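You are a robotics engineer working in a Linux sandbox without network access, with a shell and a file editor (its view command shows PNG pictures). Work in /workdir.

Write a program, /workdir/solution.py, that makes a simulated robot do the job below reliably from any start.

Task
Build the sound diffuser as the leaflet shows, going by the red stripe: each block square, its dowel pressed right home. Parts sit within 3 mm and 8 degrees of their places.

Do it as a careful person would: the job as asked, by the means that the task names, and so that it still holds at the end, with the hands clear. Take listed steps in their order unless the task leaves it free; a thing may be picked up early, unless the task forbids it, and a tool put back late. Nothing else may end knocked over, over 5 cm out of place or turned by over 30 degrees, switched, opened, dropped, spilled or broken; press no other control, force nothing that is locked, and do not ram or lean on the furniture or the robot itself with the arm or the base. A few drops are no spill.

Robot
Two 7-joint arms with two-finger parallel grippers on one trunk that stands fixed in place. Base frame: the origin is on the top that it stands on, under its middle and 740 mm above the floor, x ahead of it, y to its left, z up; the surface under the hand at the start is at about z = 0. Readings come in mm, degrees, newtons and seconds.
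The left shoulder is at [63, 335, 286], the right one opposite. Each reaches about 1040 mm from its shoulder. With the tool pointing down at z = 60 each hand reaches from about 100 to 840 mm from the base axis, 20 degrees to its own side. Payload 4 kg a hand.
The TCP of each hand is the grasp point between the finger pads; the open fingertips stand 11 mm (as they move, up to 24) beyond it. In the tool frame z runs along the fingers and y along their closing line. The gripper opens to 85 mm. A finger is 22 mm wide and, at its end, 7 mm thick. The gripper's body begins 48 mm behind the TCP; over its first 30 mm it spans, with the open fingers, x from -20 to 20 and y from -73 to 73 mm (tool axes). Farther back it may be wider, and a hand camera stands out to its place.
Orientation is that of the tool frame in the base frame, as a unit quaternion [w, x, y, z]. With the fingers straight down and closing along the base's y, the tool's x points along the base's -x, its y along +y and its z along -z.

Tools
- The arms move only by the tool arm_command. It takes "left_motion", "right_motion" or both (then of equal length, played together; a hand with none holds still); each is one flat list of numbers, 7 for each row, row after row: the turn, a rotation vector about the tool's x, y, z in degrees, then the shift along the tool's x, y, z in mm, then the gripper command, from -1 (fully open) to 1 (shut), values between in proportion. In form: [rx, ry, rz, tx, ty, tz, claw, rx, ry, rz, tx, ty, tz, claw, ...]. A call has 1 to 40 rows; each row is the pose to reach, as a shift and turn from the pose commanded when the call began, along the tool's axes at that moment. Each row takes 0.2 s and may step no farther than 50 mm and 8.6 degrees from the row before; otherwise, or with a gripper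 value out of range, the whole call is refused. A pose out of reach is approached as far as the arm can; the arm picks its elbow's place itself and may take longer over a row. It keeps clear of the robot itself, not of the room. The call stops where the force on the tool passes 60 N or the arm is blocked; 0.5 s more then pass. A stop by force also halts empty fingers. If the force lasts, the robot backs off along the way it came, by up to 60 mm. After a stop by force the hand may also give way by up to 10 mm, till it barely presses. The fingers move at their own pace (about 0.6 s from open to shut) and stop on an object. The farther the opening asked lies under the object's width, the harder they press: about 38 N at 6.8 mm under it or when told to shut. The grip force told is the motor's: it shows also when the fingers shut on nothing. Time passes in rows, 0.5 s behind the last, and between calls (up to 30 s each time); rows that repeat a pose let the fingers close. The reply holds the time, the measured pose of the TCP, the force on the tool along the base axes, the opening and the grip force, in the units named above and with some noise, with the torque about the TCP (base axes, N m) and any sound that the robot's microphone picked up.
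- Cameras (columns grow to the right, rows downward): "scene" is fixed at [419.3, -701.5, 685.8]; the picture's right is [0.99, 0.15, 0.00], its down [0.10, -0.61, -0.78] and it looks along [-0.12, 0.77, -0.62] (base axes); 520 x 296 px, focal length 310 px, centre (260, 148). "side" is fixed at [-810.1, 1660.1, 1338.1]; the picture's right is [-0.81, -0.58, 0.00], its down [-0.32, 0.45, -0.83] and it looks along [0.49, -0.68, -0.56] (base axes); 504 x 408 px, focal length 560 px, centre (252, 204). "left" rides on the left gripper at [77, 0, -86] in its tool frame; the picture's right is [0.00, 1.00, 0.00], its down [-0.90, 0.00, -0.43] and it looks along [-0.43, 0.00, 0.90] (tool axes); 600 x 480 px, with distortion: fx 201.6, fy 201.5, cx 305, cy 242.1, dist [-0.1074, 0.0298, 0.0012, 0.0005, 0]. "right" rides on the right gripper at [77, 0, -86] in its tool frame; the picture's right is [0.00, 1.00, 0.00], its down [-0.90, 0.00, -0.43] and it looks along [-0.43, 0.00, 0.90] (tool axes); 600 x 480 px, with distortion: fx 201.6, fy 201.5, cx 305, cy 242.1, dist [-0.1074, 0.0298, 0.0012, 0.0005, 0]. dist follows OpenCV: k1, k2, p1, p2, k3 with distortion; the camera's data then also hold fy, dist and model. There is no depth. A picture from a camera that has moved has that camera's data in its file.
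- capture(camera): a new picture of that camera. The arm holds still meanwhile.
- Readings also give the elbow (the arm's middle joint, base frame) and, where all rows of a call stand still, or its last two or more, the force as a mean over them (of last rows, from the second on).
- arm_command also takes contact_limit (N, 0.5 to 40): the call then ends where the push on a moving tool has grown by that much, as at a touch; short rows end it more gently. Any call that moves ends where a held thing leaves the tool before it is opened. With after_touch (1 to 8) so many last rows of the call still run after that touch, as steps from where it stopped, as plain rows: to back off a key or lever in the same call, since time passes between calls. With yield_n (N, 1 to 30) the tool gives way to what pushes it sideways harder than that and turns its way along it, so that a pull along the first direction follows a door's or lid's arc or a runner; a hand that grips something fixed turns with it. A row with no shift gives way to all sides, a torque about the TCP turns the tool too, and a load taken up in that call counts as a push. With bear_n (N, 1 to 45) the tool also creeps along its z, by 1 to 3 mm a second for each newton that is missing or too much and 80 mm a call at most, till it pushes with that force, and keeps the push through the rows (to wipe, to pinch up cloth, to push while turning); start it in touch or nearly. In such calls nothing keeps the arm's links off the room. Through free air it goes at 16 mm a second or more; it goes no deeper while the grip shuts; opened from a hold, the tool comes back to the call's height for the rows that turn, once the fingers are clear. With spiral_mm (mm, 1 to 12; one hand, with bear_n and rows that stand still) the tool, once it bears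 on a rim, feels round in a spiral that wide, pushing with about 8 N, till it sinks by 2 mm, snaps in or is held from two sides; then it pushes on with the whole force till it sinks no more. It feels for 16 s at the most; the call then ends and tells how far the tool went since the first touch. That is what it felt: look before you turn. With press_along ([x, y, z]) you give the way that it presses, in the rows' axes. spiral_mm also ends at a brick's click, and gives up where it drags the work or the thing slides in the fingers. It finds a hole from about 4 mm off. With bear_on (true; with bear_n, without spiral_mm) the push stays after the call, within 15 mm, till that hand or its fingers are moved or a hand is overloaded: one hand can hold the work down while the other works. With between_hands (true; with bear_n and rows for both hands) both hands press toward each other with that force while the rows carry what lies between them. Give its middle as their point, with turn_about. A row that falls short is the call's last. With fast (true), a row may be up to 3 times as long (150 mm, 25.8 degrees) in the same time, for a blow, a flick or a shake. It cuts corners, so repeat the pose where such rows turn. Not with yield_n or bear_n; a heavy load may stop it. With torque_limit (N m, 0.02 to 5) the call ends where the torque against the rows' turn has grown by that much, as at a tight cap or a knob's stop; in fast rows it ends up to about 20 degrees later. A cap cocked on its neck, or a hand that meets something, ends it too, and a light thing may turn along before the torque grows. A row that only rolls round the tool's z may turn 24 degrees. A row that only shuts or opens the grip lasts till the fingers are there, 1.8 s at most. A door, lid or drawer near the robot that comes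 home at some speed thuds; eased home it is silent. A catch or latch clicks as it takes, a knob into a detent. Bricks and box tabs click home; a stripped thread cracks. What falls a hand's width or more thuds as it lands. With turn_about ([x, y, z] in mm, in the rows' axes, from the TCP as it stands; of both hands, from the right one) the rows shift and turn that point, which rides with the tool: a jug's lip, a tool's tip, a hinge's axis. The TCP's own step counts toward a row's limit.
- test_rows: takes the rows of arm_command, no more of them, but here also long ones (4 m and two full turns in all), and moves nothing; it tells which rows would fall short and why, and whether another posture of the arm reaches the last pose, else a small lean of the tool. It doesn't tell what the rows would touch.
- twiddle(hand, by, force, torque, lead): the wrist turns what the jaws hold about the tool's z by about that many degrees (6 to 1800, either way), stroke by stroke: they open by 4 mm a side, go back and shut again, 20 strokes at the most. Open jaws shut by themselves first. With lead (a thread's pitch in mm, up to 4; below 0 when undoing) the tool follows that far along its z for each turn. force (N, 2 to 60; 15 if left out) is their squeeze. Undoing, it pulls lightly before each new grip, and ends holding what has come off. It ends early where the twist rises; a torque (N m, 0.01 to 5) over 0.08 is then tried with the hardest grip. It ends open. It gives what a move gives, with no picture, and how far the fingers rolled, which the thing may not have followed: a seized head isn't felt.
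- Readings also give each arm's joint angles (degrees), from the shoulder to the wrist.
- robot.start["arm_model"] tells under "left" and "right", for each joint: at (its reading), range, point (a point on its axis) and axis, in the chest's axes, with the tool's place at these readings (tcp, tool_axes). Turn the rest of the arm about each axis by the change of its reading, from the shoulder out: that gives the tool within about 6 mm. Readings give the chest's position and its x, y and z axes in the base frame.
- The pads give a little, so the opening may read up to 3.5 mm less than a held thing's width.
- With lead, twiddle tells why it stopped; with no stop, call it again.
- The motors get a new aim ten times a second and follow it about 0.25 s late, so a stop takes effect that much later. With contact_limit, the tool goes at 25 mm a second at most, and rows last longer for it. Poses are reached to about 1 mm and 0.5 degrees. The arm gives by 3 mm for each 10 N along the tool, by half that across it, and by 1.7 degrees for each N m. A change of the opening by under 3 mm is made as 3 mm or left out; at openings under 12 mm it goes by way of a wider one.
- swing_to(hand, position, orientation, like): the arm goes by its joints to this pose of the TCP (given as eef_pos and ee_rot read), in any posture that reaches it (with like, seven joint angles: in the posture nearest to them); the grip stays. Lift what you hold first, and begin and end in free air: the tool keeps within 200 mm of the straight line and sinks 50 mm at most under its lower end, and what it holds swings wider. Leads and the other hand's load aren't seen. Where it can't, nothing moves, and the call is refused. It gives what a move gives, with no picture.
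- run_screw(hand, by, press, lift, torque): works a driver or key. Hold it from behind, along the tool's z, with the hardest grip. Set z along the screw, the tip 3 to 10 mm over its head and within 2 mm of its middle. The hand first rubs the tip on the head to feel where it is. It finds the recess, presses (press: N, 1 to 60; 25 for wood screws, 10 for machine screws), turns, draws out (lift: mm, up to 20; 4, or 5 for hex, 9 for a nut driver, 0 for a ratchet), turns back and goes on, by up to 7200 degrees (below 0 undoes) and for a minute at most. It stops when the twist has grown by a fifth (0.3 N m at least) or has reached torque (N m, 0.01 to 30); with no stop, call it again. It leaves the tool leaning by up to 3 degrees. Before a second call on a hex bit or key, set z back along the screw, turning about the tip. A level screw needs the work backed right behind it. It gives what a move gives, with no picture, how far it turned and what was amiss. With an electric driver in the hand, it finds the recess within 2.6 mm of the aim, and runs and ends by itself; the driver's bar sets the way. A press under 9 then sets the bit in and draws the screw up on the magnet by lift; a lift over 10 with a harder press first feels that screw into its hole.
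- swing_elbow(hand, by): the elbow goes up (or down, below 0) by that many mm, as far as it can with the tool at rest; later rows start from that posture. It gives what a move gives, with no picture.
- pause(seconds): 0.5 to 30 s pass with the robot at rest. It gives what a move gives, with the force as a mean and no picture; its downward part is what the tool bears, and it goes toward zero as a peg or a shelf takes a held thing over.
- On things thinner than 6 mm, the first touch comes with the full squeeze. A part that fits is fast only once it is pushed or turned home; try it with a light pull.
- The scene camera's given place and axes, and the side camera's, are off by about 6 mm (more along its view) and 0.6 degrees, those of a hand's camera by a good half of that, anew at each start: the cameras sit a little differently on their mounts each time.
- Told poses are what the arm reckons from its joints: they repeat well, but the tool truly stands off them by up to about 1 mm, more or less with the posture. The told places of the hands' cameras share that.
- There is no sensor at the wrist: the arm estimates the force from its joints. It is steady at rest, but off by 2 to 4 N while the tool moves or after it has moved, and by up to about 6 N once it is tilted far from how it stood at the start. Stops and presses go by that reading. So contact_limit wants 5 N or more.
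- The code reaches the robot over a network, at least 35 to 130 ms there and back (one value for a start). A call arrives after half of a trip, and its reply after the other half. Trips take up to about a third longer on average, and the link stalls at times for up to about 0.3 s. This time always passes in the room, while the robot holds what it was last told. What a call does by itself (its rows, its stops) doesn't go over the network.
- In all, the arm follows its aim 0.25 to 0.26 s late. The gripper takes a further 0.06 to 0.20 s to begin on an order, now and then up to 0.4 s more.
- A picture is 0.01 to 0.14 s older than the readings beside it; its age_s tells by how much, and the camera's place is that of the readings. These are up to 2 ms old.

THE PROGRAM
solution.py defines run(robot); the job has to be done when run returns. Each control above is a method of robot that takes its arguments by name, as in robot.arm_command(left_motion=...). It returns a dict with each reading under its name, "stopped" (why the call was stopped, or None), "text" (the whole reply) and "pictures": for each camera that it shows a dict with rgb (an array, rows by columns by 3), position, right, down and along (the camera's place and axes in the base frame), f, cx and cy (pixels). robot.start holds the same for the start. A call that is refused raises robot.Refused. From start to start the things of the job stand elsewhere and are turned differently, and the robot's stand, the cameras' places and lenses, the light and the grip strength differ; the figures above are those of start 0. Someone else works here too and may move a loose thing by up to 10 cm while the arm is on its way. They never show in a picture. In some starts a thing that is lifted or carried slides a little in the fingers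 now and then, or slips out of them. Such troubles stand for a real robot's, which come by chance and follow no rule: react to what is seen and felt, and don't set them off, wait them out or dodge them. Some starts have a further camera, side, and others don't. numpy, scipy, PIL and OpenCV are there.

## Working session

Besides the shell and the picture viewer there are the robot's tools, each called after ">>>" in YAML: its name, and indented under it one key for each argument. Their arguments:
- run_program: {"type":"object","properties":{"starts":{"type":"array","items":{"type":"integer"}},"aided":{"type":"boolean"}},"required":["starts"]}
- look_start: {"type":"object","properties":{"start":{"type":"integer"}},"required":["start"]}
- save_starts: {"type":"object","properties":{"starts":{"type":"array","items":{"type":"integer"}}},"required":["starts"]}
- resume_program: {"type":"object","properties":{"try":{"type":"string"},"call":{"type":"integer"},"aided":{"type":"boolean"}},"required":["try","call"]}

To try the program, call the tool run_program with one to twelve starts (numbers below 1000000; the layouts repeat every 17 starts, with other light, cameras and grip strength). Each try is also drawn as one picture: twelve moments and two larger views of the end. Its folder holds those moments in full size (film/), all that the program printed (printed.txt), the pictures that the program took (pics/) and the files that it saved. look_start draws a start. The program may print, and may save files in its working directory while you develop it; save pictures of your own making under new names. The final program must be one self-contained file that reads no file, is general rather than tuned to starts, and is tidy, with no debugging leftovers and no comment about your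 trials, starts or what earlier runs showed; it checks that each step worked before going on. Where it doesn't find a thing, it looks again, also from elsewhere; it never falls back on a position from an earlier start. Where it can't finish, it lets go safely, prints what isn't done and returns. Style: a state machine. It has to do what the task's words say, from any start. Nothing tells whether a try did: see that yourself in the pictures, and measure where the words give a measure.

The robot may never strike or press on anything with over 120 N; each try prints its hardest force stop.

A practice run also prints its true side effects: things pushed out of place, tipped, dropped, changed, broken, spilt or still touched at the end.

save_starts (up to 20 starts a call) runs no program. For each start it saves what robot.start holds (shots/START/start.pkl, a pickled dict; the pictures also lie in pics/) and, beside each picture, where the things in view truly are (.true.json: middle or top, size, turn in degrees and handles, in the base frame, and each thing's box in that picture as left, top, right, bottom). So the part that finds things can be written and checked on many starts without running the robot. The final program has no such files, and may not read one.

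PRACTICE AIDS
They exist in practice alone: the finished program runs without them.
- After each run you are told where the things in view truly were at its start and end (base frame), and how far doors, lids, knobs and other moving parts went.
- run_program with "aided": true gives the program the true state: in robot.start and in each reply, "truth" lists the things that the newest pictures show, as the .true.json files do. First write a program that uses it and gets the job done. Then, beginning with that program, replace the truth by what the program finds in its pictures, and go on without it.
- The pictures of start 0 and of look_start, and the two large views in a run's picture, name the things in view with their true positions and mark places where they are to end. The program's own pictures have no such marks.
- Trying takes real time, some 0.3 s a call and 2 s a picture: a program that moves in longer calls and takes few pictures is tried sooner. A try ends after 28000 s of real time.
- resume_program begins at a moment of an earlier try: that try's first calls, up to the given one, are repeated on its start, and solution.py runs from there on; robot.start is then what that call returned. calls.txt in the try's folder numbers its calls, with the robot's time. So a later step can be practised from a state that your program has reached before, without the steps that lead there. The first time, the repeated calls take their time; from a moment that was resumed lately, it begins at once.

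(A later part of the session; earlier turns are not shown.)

View /workdir/v/g0.png

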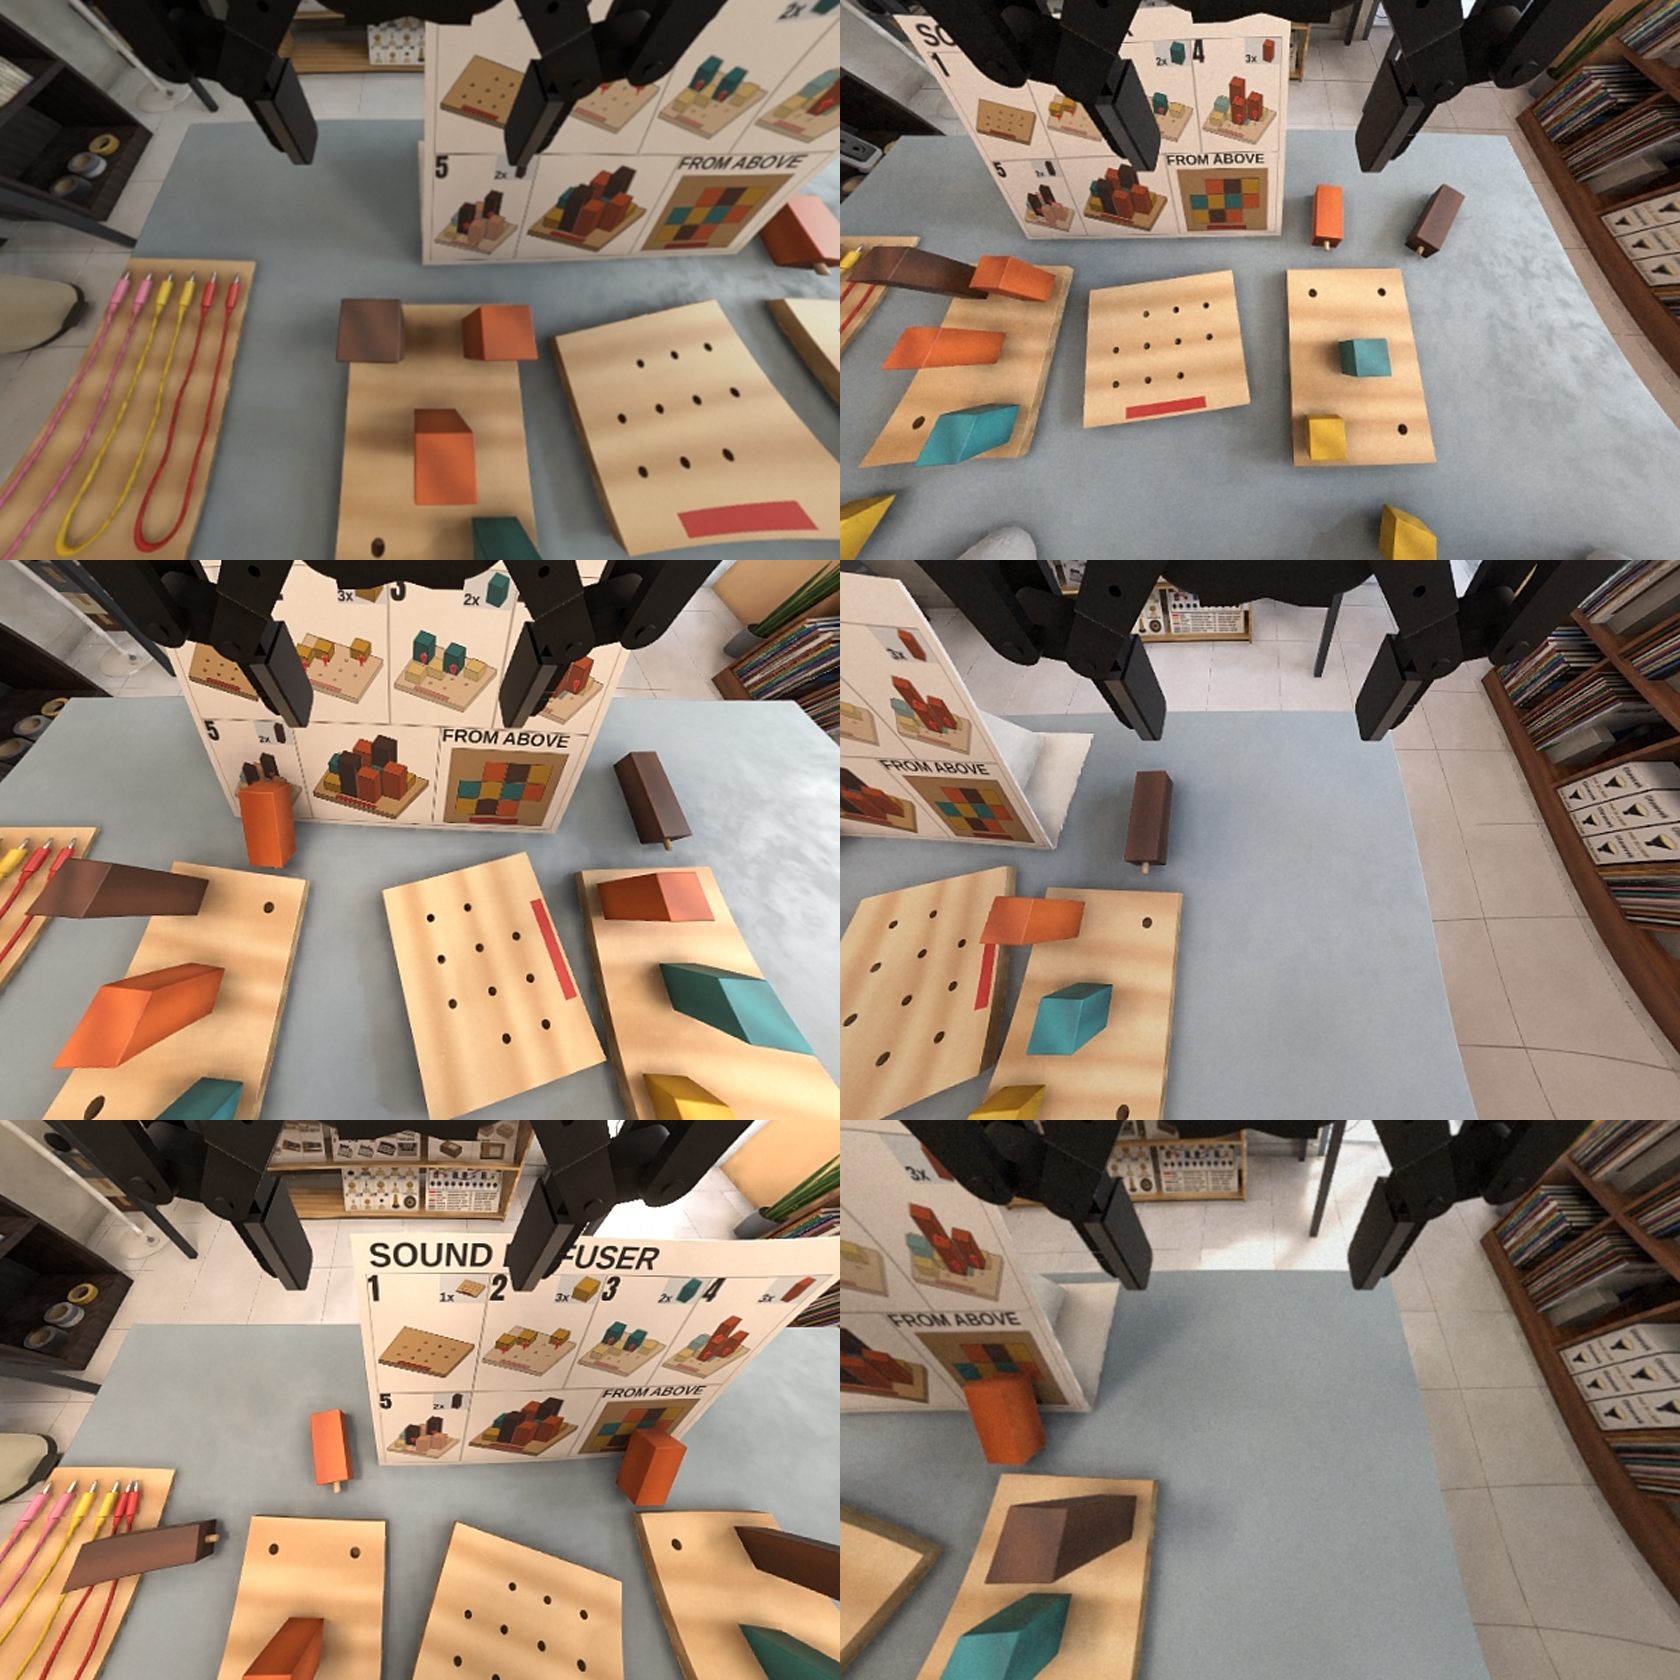

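View /workdir/v/g6.png

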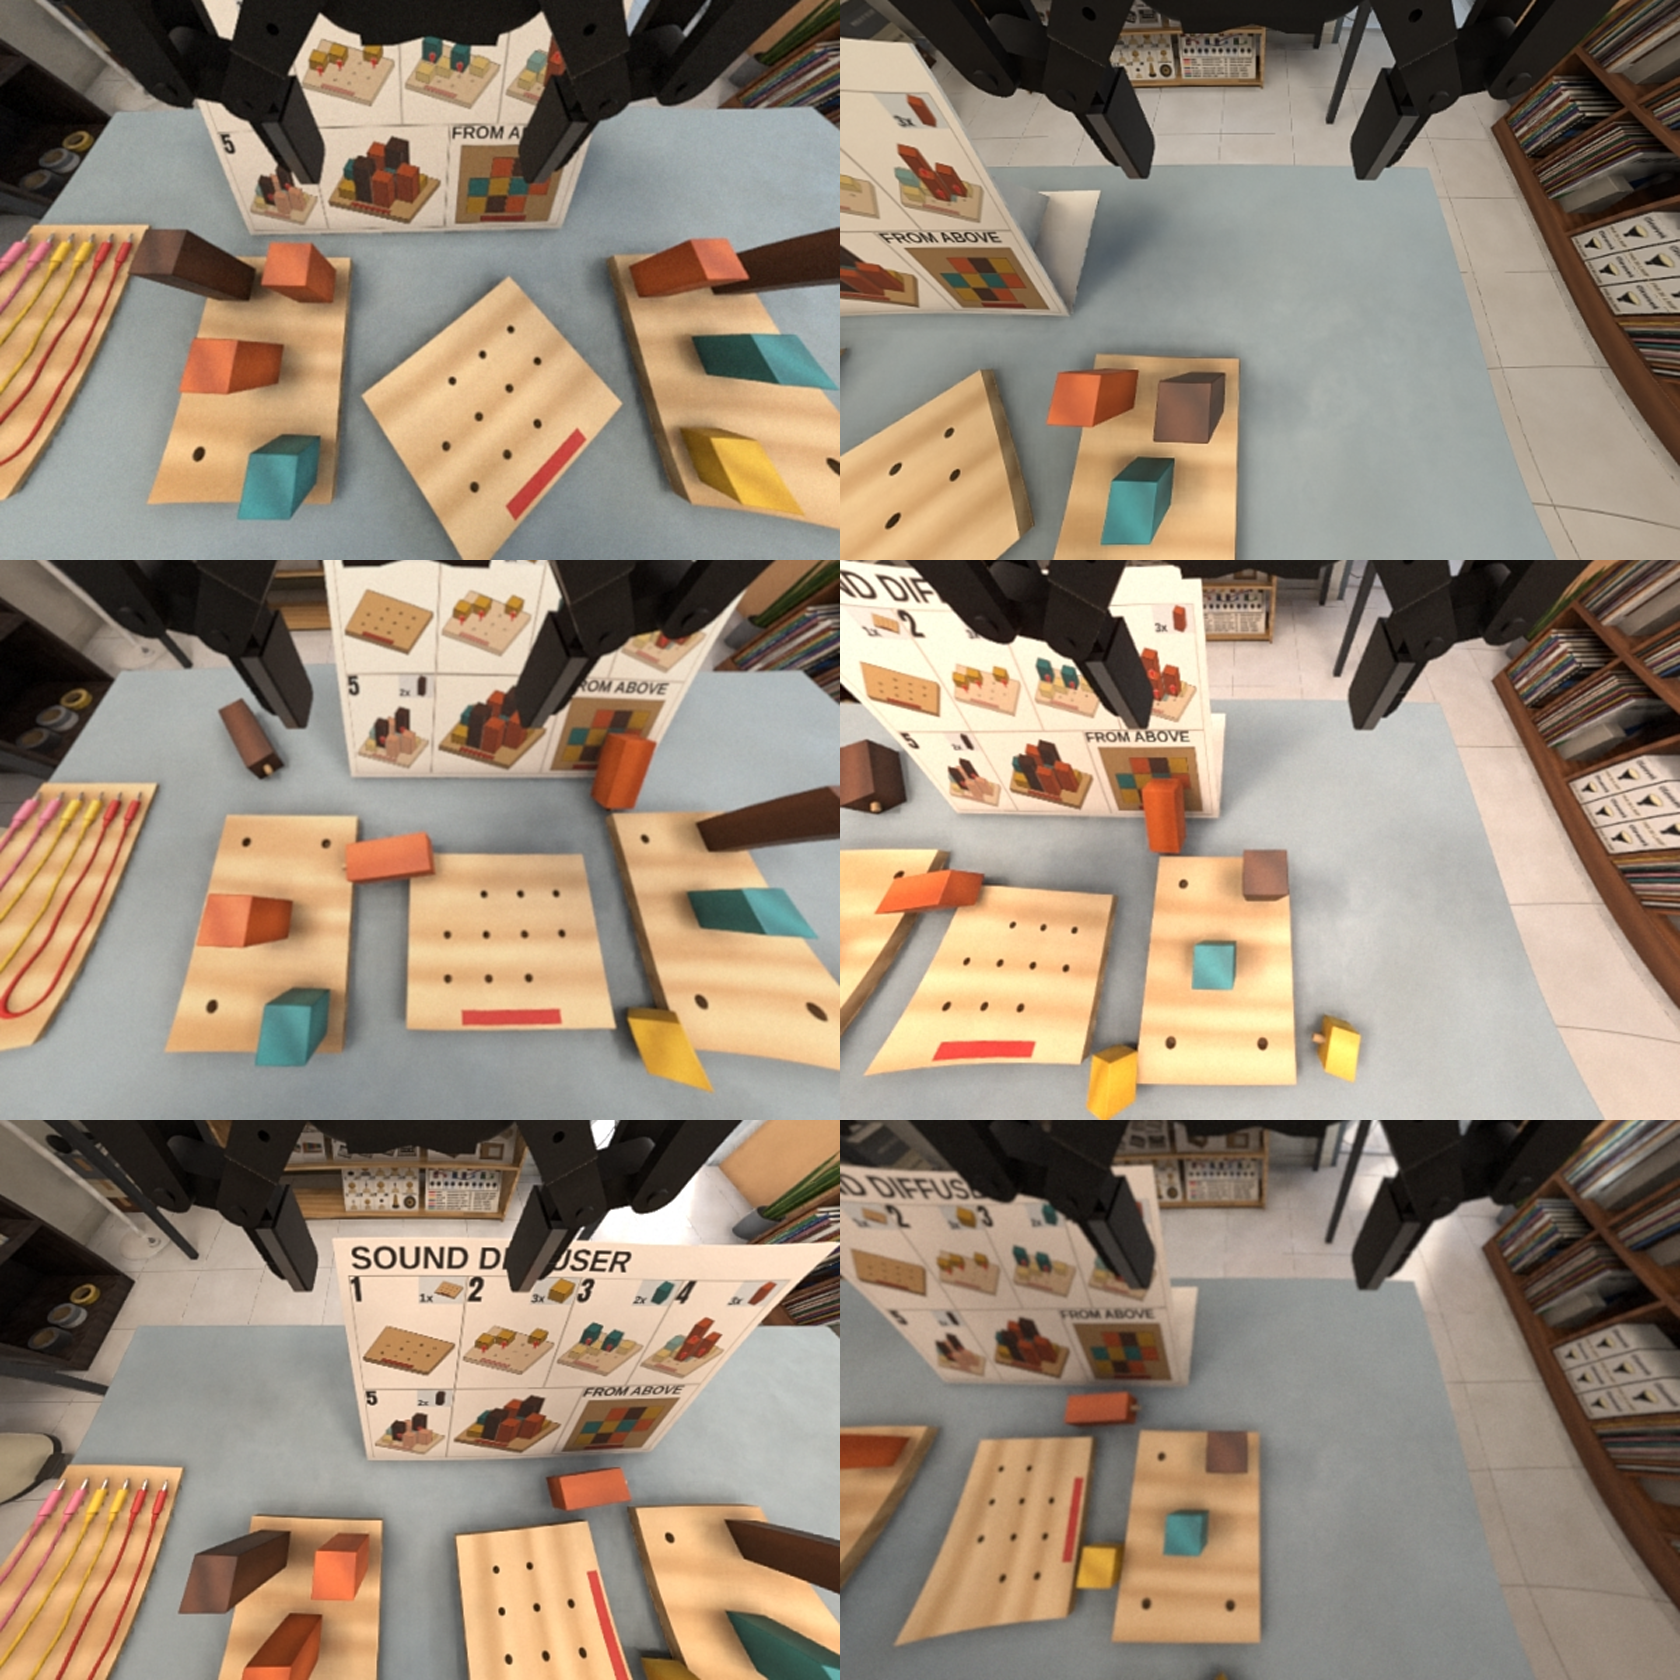

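View /workdir/v/g12.png

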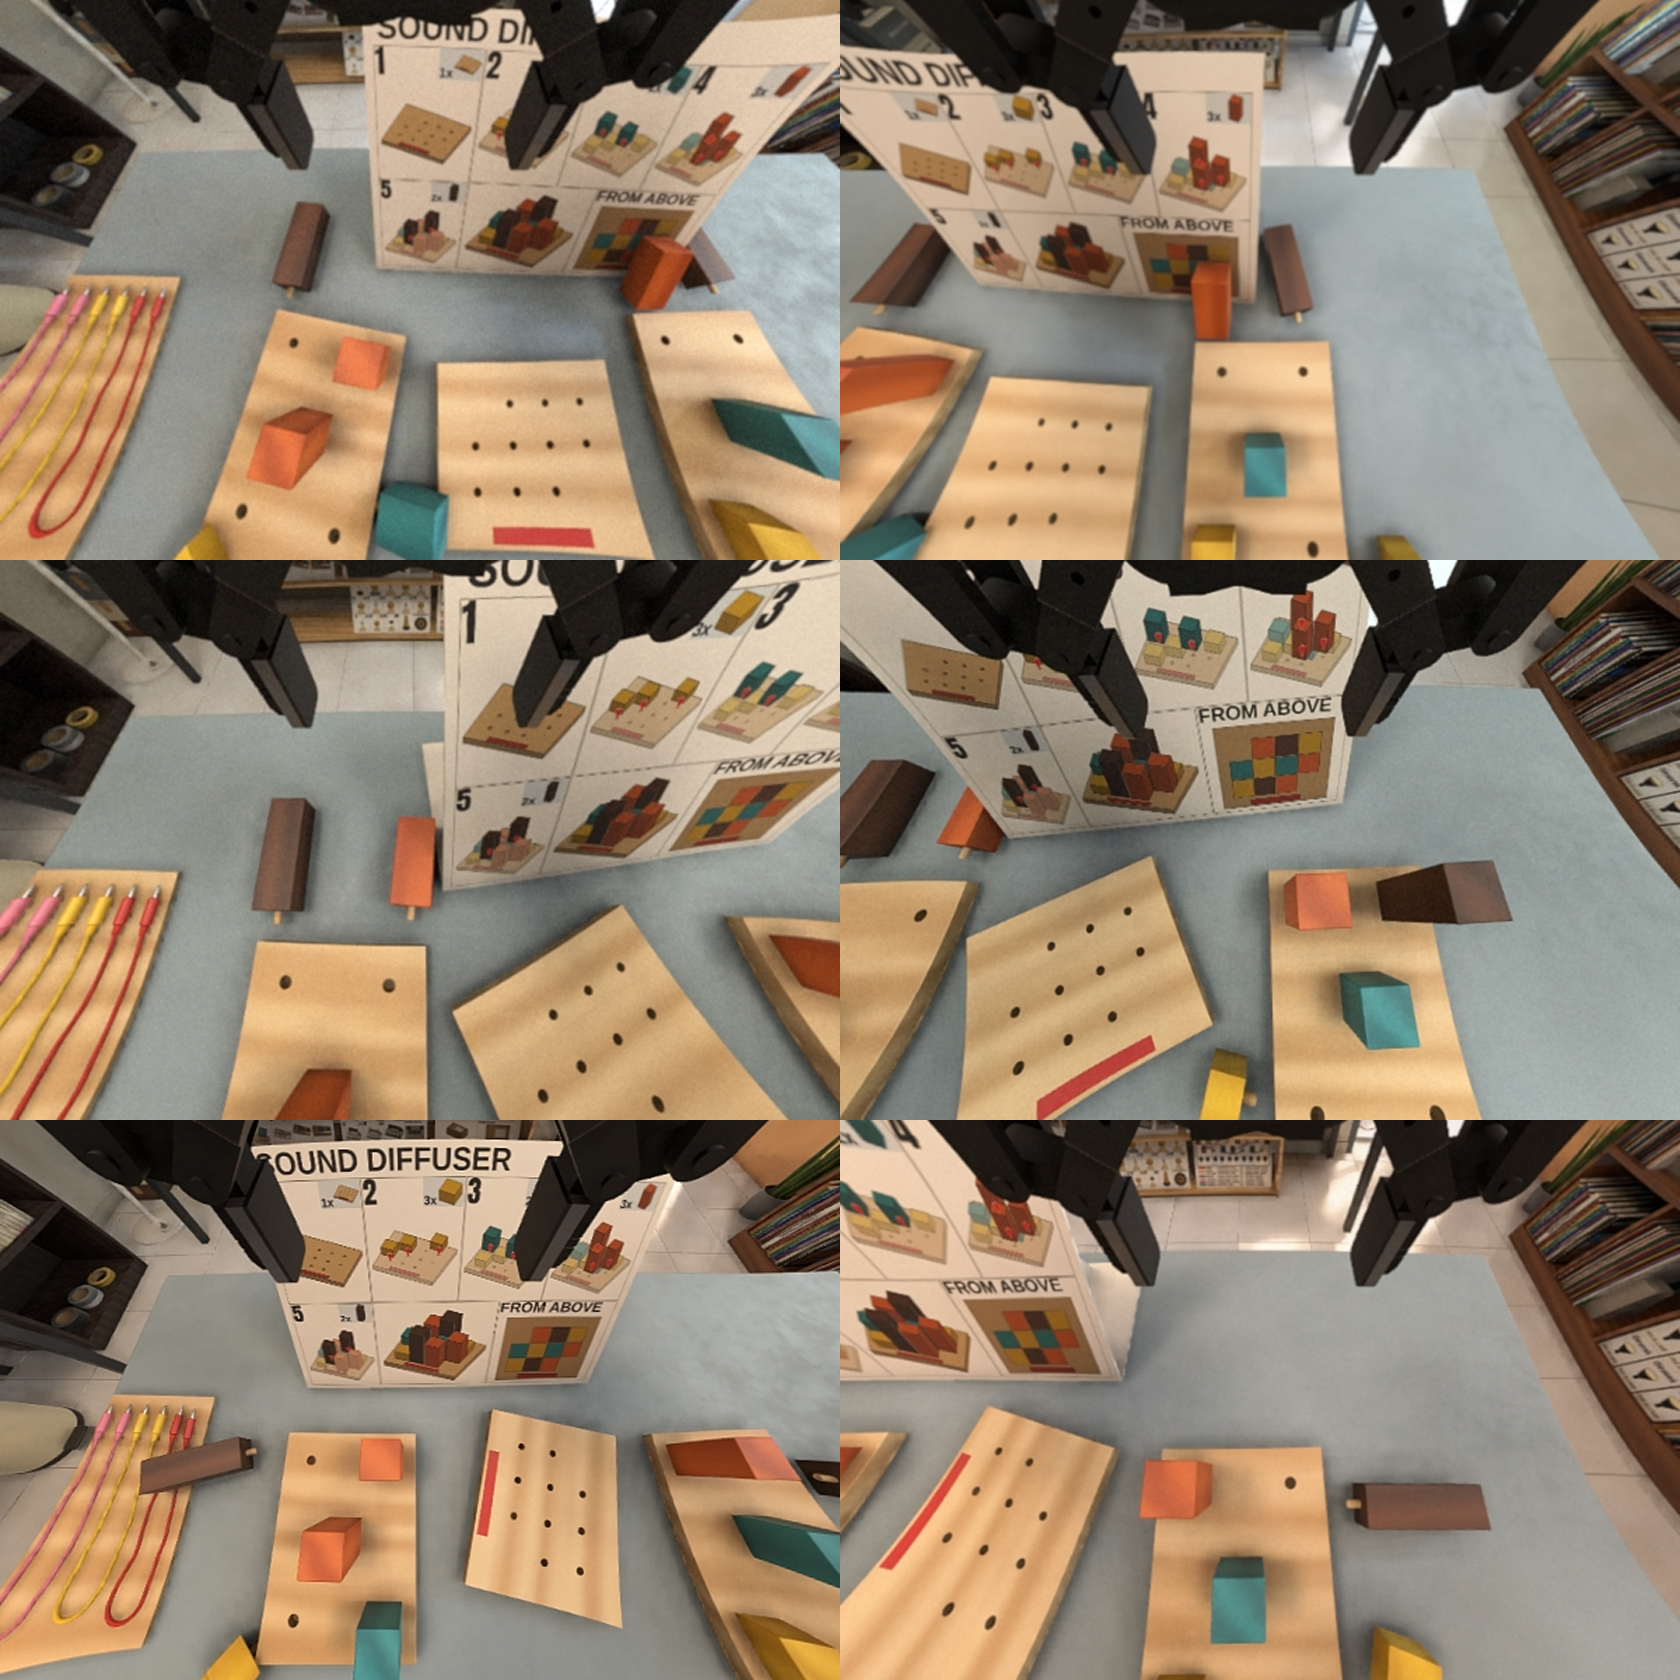

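```bash
cd /workdir; cat > solution.py <<'E'
import numpy as np, time, os, sys, pickle
from scipy.spatial.transform import Rotation as Ro
def quat(R):
    x,y,z,w=Ro.from_matrix(R).as_quat(); return [float(w),float(x),float(y),float(z)]
DOWN=np.diag([-1.,1,-1])
def run(robot):
    print(os.getcwd(), os.listdir('.'), [m for m in dir(robot) if not m.startswith('_')])
    log=[]
    def call(name,**k):
        t=time.time()
        try: r=getattr(robot,name)(**k)
        except robot.Refused as e:
            print(name,'REFUSED',e); return None
        print('##',name,round(time.time()-t,2),[x for x in r if not x.startswith(('left_','right_'))],list(r.get('pictures',{})))
        print(r['text'] if len(log)<5 or name=='test_rows' else (r.get('time'),r.get('right_joint angles'),r.get('left_joint angles'),r.get('stopped')))
        log.append((name,k,r)); return r
    call('test_rows',right_motion=[0,0,0,0,0,100,-1, 0,0,0,260,-480,300,-1])
    call('arm_command',right_motion=[0,0,0,0,-40,0,-1,0,0,0,0,-80,0,-1])
    call('capture',camera='right')
    call('swing_to',hand='left',position=[300,620,350],orientation=quat(DOWN))
    for p,yaw,tilt in [([380,170,200],0,0),([306,250,200],90,0),([306,100,200],-90,0),([340,170,130],0,0),([280,170,170],0,-30),([300,130,170],60,-30),([330,200,200],45,15)]:
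        R=Ro.from_euler('z',yaw,degrees=True).as_matrix()@Ro.from_euler('y',tilt,degrees=True).as_matrix()@DOWN
        call('swing_to',hand='right',position=[p[0],p[1],p[2]+30],orientation=quat(R))
        call('capture',camera='right')
    call('test_rows',right_motion=[0,0,170,0,0,0,-1])
    call('test_rows',right_motion=[0,0,-170,0,0,0,-1])
    call('test_rows',left_motion=[0,0,0,0,-420,100,-1])
    call('capture',camera='scene')
    pickle.dump(log,open('log.pkl','wb'))
E
```

```text
(no output)
```

>>> run_program:
  starts: [0]
  aided: true

```text
start 0: the program ran to its end; ended at 45 s after 22 calls; force stops 0; side effects: none; picture: runs/002_start0/film.png
truly, at the start (base frame, mm): diffuser backing middle [306.0, 173.0, 10.0], turned -80.0 degrees; long block middle [290.0, 420.0, 59.0], turned -90.0 degrees; tall block middle [375.0, 470.0, 74.0], turned -90.0 degrees; short block middle [124.0, 477.0, 22.0], turned 89.0 degrees; medium block middle [205.0, 370.0, 44.0], turned -90.0 degrees; short block middle [107.0, -109.0, 22.0], turned -110.0 degrees; medium block middle [290.0, -80.0, 44.0], turned -90.0 degrees; long block middle [375.0, 370.0, 59.0], turned -90.0 degrees; short block middle [205.0, -30.0, 29.0], turned -90.0 degrees; tall block middle [484.0, -239.0, 20.0], turned 45.0 degrees; long block middle [490.0, -62.0, 20.0], turned -7.0 degrees; block rack middle [290.0, 420.0, 10.0], turned -90.0 degrees; diffuser leaflet middle [560.0, 223.0, 133.0], turned -89.0 degrees; red mini jack plug middle [419.0, 650.0, 13.0], turned -90.0 degrees; red mini jack plug middle [419.0, 680.0, 13.0], turned -90.0 degrees; yellow mini jack plug middle [419.0, 708.0, 13.0], turned -90.0 degrees
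truly, at the end (base frame, mm): diffuser backing middle [306.0, 173.0, 10.0], turned -80.0 degrees; long block middle [290.0, 420.0, 59.0], turned -90.0 degrees; tall block middle [375.0, 470.0, 74.0], turned -90.0 degrees; short block middle [124.0, 477.0, 22.0], turned 89.0 degrees; medium block middle [205.0, 370.0, 44.0], turned -90.0 degrees; short block middle [107.0, -109.0, 22.0], turned -110.0 degrees; medium block middle [290.0, -80.0, 44.0], turned -90.0 degrees; long block middle [375.0, 370.0, 59.0], turned -90.0 degrees; short block middle [205.0, -30.0, 29.0], turned -90.0 degrees; tall block middle [484.0, -239.0, 20.0], turned 45.0 degrees; long block middle [490.0, -62.0, 20.0], turned -7.0 degrees; diffuser leaflet middle [560.0, 223.0, 133.0], turned -89.0 degrees; block rack middle [290.0, 420.0, 10.0], turned -90.0 degrees; red synthesizer lead middle [296.0, 665.0, 10.0]; yellow synthesizer lead middle [297.0, 723.0, 10.0]; block stand middle [290.0, -80.0, 10.0], turned -90.0 degrees
9], [2.7, 14.6, 69.3, 90.5, -13.9, 84.3, -112.4], None)
## capture 1.85 ['stopped', 'text', 'taken', 'truth', 'pictures'] ['right']
(None, None, None, None)
## swing_to 7.55 ['stopped', 'text', 'time', 'chest position', 'chest axes', 'truth', 'pictures'] []
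(27.6, [35.3, 35.1, -42.4, 81.6, 23.7, 72.3, 10.4], [2.7, 14.6, 69.3, 90.5, -13.9, 84.3, -112.4], None)
## capture 2.25 ['stopped', 'text', 'taken', 'truth', 'pictures'] ['right']
(None, None, None, None)
## swing_to 4.92 ['stopped', 'text', 'time', 'chest position', 'chest axes', 'truth', 'pictures'] []
(33.0, [42.6, 48.3, -37.6, 69.8, 28.6, 71.1, 100.2], [2.7, 14.6, 69.3, 90.5, -13.9, 84.3, -112.4], None)
## capture 1.81 ['stopped', 'text', 'taken', 'truth', 'pictures'] ['right']
(None, None, None, None)
## swing_to 1.99 ['stopped', 'text', 'time', 'chest position', 'chest axes', 'truth', 'pictures'] []
(35.4, [68.1, 36.7, -23.5, 86.6, 48.5, 67.0, 69.5], [2.7, 14.6, 69.3, 90.5, -13.9, 84.3, -112.4], None)
## capture 1.97 ['stopped', 'text', 'taken', 'truth', 'pictures'] ['right']
(None, None, None, None)
## swing_to 4.56 ['stopped', 'text', 'time', 'chest position', 'chest axes', 'truth', 'pictures'] []
(39.3, [32.2, 24.7, -41.6, 113.3, 51.5, 25.5, 130.1], [2.7, 14.6, 69.3, 90.5, -13.9, 84.3, -112.4], None)
## capture 2.37 ['stopped', 'text', 'taken', 'truth', 'pictures'] ['right']
(None, None, None, None)
## swing_to 6.13 ['stopped', 'text', 'time', 'chest position', 'chest axes', 'truth', 'pictures'] []
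(44.4, [55.8, 60.3, -25.4, 26.5, 16.3, 109.4, 156.7], [2.7, 14.6, 69.3, 90.5, -13.9, 84.3, -112.4], None)
## capture 1.92 ['stopped', 'text', 'taken', 'truth', 'pictures'] ['right']
(None, None, None, None)
## test_rows 0.2 ['stopped', 'text', 'every row is in reach', 'truth', 'pictures'] []
every row is in reach
## test_rows 0.36 ['stopped', 'text', 'right hand would fall short', 'truth', 'pictures'] []
right hand would fall short: row 1 (row 1: joint 6, 7 at its end (1 is at the shoulder); short by 2.0 mm and 138.0 degrees; another posture of the arm reaches the last pose)
## test_rows 0.41 ['stopped', 'text', 'left hand would fall short', 'truth', 'pictures'] []
left hand would fall short: row 1 (row 1: the arm would meet the other arm; short by 106.0 mm and 0.0 degrees; no clear posture reaches the last pose from here; it does with the tool turned by [0.0, -15.0, 0.0] degrees about the base axes)
## capture 0.71 ['stopped', 'text', 'taken', 'truth', 'pictures'] ['scene']
(None, None, None, None)
```

```bash
cd /workdir; ls -R runs/002_start0 | head -70; head -c 3500 runs/002_start0/printed.txt; cat runs/002_start0/calls.txt | cut -c1-200 | head -8
```

```text
runs/002_start0:
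calls.txt
film
film.png
log.pkl
pics
printed.txt
solution.py

runs/002_start0/film:
00_0s.png
01_5s.png
02_5s.png
03_19s.png
04_28s.png
05_33s.png
06_33s.png
07_39s.png
08_44s.png
09_45s.png
10_45s.png
11_45s.png

runs/002_start0/pics:
000_left.json
000_left.png
000_right.json
000_right.png
000_scene.json
000_scene.png
000_side.json
000_side.png
003_right.json
003_right.png
007_right.json
007_right.png
010_right.json
010_right.png
013_right.json
013_right.png
016_right.json
016_right.png
018_right.json
018_right.png
021_right.json
021_right.png
024_right.json
024_right.png
028_scene.json
028_scene.png
/workdir/runs/002_start0 ['.link', 'solution.py', 'printed.txt', 'pics'] ['Refused', 'start']
## test_rows 0.83 ['stopped', 'text', 'right hand would fall short', 'truth', 'pictures'] []
right hand would fall short: row 2 (row 2: joint 4 at its end (1 is at the shoulder); short by 249.0 mm and 0.0 degrees; no clear posture reaches the last pose from here; it does with the tool turned by [21.0, 21.0, 0.0] degrees about the base axes)
## arm_command 1.19 ['stopped', 'text', 'time', "right joints allow a turn about the tool's z of", 'chest position', 'chest axes', 'truth', 'pictures'] []
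time: 1.1
left_eef_pos: [443.4, 442.9, 243.1]
left_ee_rot: [0.0, 0.0, 1.0, 0.001]
left_wrist_force: [0.1, -0.1, 0.2]
left_ft_torque: [0.0, -0.04, -0.01]
left_opening: 85.2
left_finger_force: 0.1
left_joint angles: [32.0, 27.4, 71.0, 101.4, -27.3, 71.2, -133.8]
left_elbow: [234.1, 233.1, 657.0]
right_eef_pos: [372.3, -29.9, 333.6]
right_ee_rot: [0.001, 0.0, 1.0, 0.003]
right_wrist_force: [0.6, 0.3, -1.3]
right_ft_torque: [-0.09, 0.33, -0.12]
right_opening: 85.2
right_finger_force: 0.1
right_joint angles: [43.6, 16.7, 0.1, 81.7, -0.2, 81.4, 136.5]
right_elbow: [151.1, -251.0, 688.9]
right joints allow a turn about the tool's z of: [360.0, -40.0]
chest position: [-0.2, -0.1, 285.7]
chest axes: [[1.0, 0.0, 0.0], [0.0, 1.0, 0.0], [0.0, 0.0, 1.0]]
## capture 1.67 ['stopped', 'text', 'taken', 'truth', 'pictures'] ['right']
taken
## swing_to 2.62 ['stopped', 'text', 'time', 'chest position', 'chest axes', 'truth', 'pictures'] []
time: 3.2
left_eef_pos: [299.8, 620.0, 349.7]
left_ee_rot: [0.003, 0.002, 1.0, -0.001]
left_wrist_force: [0.3, -0.5, 0.5]
left_ft_torque: [0.11, 0.05, -0.07]
left_opening: 85.2
left_finger_force: 0.0
left_joint angles: [2.6, 14.6, 69.2, 90.5, -14.0, 84.3, -112.4]
left_elbow: [172.0, 334.0, 692.0]
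right_eef_pos: [372.4, -29.0, 333.5]
right_ee_rot: [0.0, 0.0, 1.0, 0.001]
right_wrist_force: [0.9, 0.1, -1.5]
right_ft_torque: [-0.06, 0.36, -0.12]
right_opening: 85.2
right_finger_force: 0.1
right_joint angles: [43.8, 16.9, 0.1, 81.4, -0.1, 81.6, 136.3]
right_elbow: [151.9, -249.0, 688.1]
chest position: [-0.2, -0.1, 285.7]
chest axes: [[1.0, 0.0001, 0.0], [-0.0001, 1.0, 0.0], [0.0, 0.0, 1.0]]
## swing_to 2.36 ['stopped', 'text', 'time', 'chest position', 'chest axes', 'truth', 'pictures'] []
time: 5.1
left_eef_pos: [299.8, 620.2, 349.7]
left_ee_rot: [0.002, 0.002, 1.0, 0.0]
left_wrist_force: [0.4, -0.5, 0.5]
left_ft_torque: [0.11, 0.07, -0.07]
left_opening: 85.2
left_finger_force: 0.1
left_joint angles: [2.7, 14.6, 69.3, 90.5, -13.9, 84.3, -112.4]
left_elbow: [172.0, 334.2, 691.0]
right_eef_pos: [379.4, 170.2, 230.1]
right_ee_rot: [-0.002, 0.001, 1.0, -0.002]
right_wrist_force: [0.7, 1.0, -0.1]
right_ft_torque: [-0.1, 0.02, 0.1]
right_opening: 85.2
right_finger_force: 0.1
right_joint angles: [55.8, 42.8, -3.2, 57.4, 2.1, 80.1, 121.4]
right_elbow: [224.9, -96.9, 595.1]
chest position: [-0.2, -0.1, 285.7]
chest axes: [[1.0, 0.0001, 0.0], [-0.0001, 1.0, 0.0], [0.0, 0.0, 1.0]]
## capture 1.86 ['stopped', 'text', 'taken', 'truth', 'pictures'] ['right']
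(None, None, None, None)
## swing_to 13.78 ['stopped', 'text', 'time', 'chest position', 'chest axes', 'truth', 'pictures'] []
(19.2, [81.4, 51.7, 42.4, 47.0, -32.1, 89.8, -141.9], [2.7, 14.6, 69.3, 90.5, -13.9, 84.3, -112.4], None)
## capture 1.85 ['stopped', 'text', 'taken', 'truth', 'pictures'] ['right']
(None, None, None, None)
## swing_to 7.55 ['stopped', 'text', 'time', 'chest position', 'chest a1 0.1 s test_rows
2 1.1 s arm_command
3 1.1 s capture
4 3.2 s swing_to
5 5.1 s swing_to
6 5.2 s capture
7 19.2 s swing_to
8 19.2 s capture
```

View /workdir/runs/002_start0/film.png

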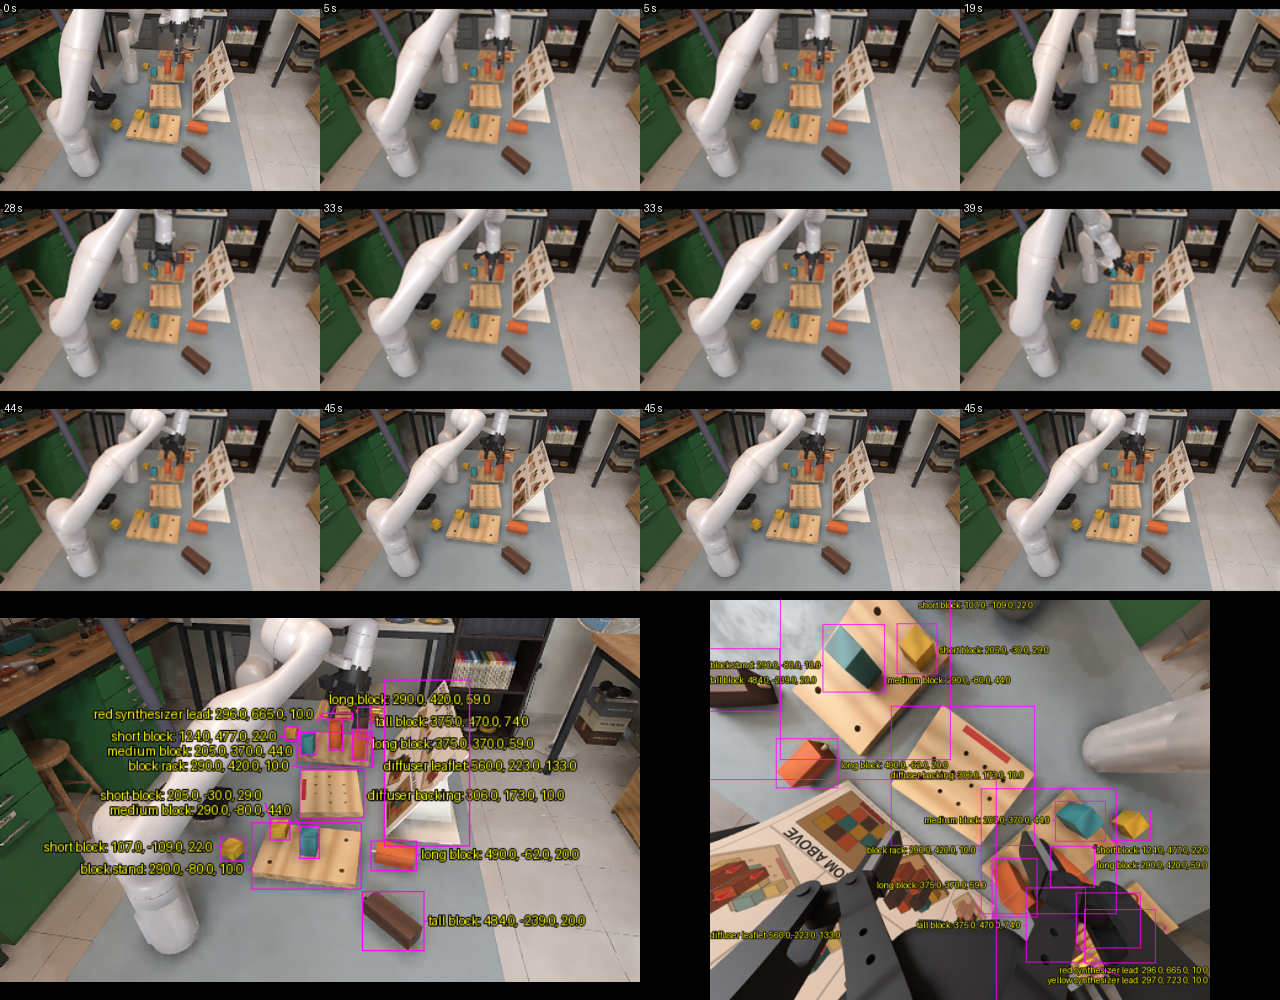

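```bash
cd /workdir; cat > m1.py <<'E'
import pickle,numpy as np,cv2
from scipy.spatial.transform import Rotation as Ro
from scipy.optimize import least_squares
log=pickle.load(open('runs/002_start0/log.pkl','rb'))
V=[];last=None
for n,k,r in log:
    if 'right_eef_pos' in r: last=r
    if n=='capture' and k['camera']=='right':
        p=r['pictures']['right'];w,x,y,z=last['right_ee_rot'];R=Ro.from_quat([x,y,z,w]).as_matrix()
        Rc=np.array([p['right'],p['down'],p['along']]).T
        print(np.round(R.T@(p['position']-last['right_eef_pos']),2),np.round(Ro.from_matrix(R.T@Rc).as_rotvec(degrees=True),2),p['age_s'],last['right_ee_rot'])
        V.append(p)
print(np.round(R.T@Rc,4))
def proj(p,X,d=np.zeros(6),intr=np.zeros(5)):
    Rc=np.array([p['right'],p['down'],p['along']]).T
    o=p['position']+Rc@d[:3];Rc=Rc@Ro.from_rotvec(d[3:],degrees=True).as_matrix()
    K=np.array([[p['f']+intr[0],0,p['cx']+intr[1]],[0,p['fy']+intr[0],p['cy']+intr[2]],[0,0,1]])
    D=p['dist']+np.array([intr[3],intr[4],0,0,0])
    return cv2.projectPoints(((X-o)@Rc).reshape(-1,1,3),np.zeros(3),np.zeros(3),K,D)[0][:,0]
cells=[(0,0),(1,0),(2,0),(0,1),(1,1),(2,1),(3,1),(1,2),(2,2),(3,2)]
def holes(x,y,z,yaw,pitch):
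    L=np.array([[(i-1.5)*pitch,(j-1)*pitch,0] for i,j in cells])
    return Ro.from_euler('z',yaw,degrees=True).apply(L)+[x,y,z]
obs=[]
for p in V:
    u=proj(p,holes(306,173,20,-80,42));g=p['rgb'][...,0].astype(float);o=[]
    for a in u:
        for it in range(2):
            x,y=np.round(a).astype(int);w=g[y-7:y+8,x-7:x+8];bg=np.median(w);m=np.clip((bg*.85-w)/(bg*.35),0,1)
            yy,xx=np.mgrid[y-7:y+8,x-7:x+8];a=np.array([(m*xx).sum(),(m*yy).sum()])/m.sum()
        o.append(a)
    obs.append(np.array(o));print(np.round((np.array(o)-u).mean(0),2),m.sum())
for free in (0,1):
    f=lambda t:np.concatenate([(proj(p,holes(*t[:5]),t[5:11],t[11:]*free+np.array([0,-.5,-.5,0,0]))-o).ravel() for p,o in zip(V,obs)]+[t[11:]*1e-3])
    s=least_squares(f,np.r_[306,173,20,-80,42,np.zeros(11)]);print(np.round(s.x,3),np.std(s.fun));print(np.round(np.sqrt(np.diag(np.linalg.inv(s.jac.T@s.jac)))*np.std(s.fun),3))
    print(np.round(s.fun[:-5].reshape(len(V),10,2).mean(1),2).T)
    if not free:t=s.x
# ortho
p=V[1];gx,gy=np.meshgrid(np.arange(-125,125,.25),np.arange(100,-100,-.25));X=Ro.from_euler('z',t[3],degrees=True).apply(np.c_[gx.ravel(),gy.ravel(),0*gx.ravel()])+t[:3]
u=proj(p,X,t[5:11],np.array([0,-.5,-.5,0,0])).astype(np.float32).reshape(*gx.shape,2)
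cv2.imwrite('v/a.png',cv2.remap(p['rgb'][...,::-1].copy(),u,None,cv2.INTER_CUBIC))
E
python3 m1.py
```

```text
[ 77.43   0.72 -85.95] [-19.88 -20.    88.24] 0.134 [0.001, 0.0, 1.0, 0.003]
[ 77.35   0.3  -85.89] [-20.18 -19.9   88.28] 0.118 [-0.002, 0.001, 1.0, -0.002]
[ 76.56   0.6  -85.62] [-20.04 -20.04  88.21] 0.138 [-0.001, 0.707, -0.707, -0.001]
[ 76.94  -0.75 -85.88] [-19.94 -19.95  88.24] 0.133 [-0.002, 0.708, 0.707, 0.0]
[ 77.54   0.13 -85.69] [-20.13 -20.    88.25] 0.111 [-0.002, 0.0, 1.0, -0.001]
[ 77.73  -0.12 -86.22] [-20.13 -19.9   88.26] 0.116 [0.257, 0.002, 0.966, -0.001]
[ 76.91   0.68 -86.07] [-20.1  -19.81  88.25] 0.121 [0.225, -0.483, 0.837, 0.127]
[ 76.88   0.98 -85.7 ] [-20.05 -20.06  88.3 ] 0.136 [-0.121, -0.378, 0.916, -0.052]
[[ 1.100e-03 -9.020e-01 -4.317e-01]
 [ 1.000e+00  1.100e-03  2.000e-04]
 [ 4.000e-04 -4.318e-01  9.020e-01]]
[-0.99 -1.09] 15.567185289957566
[-0.98 -1.91] 26.976190476190474
[-1.71 -0.77] 40.69185360094451
[-3.14 -2.22] 25.734356552538372
[-1.62 -1.86] 35.49791955617198
[-1.55 -2.61] 22.169570267131242
[-0.93 -1.18] 36.58589511754069
[-1.51 -0.7 ] 22.034920634920635
[ 3.04973e+02  1.74128e+02  1.89540e+01 -8.02080e+01  4.20360e+01
  1.16500e+00 -1.35500e+00  2.75000e+00 -2.23000e-01  3.84000e-01
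 -2.81000e-01  0.00000e+00  0.00000e+00  0.00000e+00  0.00000e+00
  0.00000e+00] 0.1780367829095474
[3.90000e-02 3.90000e-02 1.33000e-01 4.70000e-02 4.40000e-02 1.65000e-01
 2.70000e-01 2.31000e-01 5.20000e-02 3.30000e-02 3.60000e-02 1.78037e+02
 1.78037e+02 1.78037e+02 1.78037e+02 1.78037e+02]
[[ 0.04 -0.4   0.23  0.16  0.03  0.18 -0.24 -0.  ]
 [-0.01 -0.21  0.22 -0.04  0.01  0.06 -0.07  0.04]]
[ 3.04976e+02  1.74124e+02  1.90040e+01 -8.02370e+01  4.20110e+01
  1.28800e+00 -1.54000e+00  3.51400e+00 -4.59000e-01  2.97000e-01
 -2.71000e-01 -6.79000e-01 -2.03000e-01  6.81000e-01 -4.00000e-03
  3.00000e-03] 0.17673607514942832
[0.039 0.039 0.139 0.052 0.05  0.237 0.381 0.933 0.314 0.135 0.043 0.593
 0.512 1.146 0.005 0.004]
[[ 0.03 -0.4   0.23  0.16  0.03  0.18 -0.24  0.02]
 [ 0.   -0.22  0.21 -0.04  0.01  0.06 -0.06  0.04]]
```

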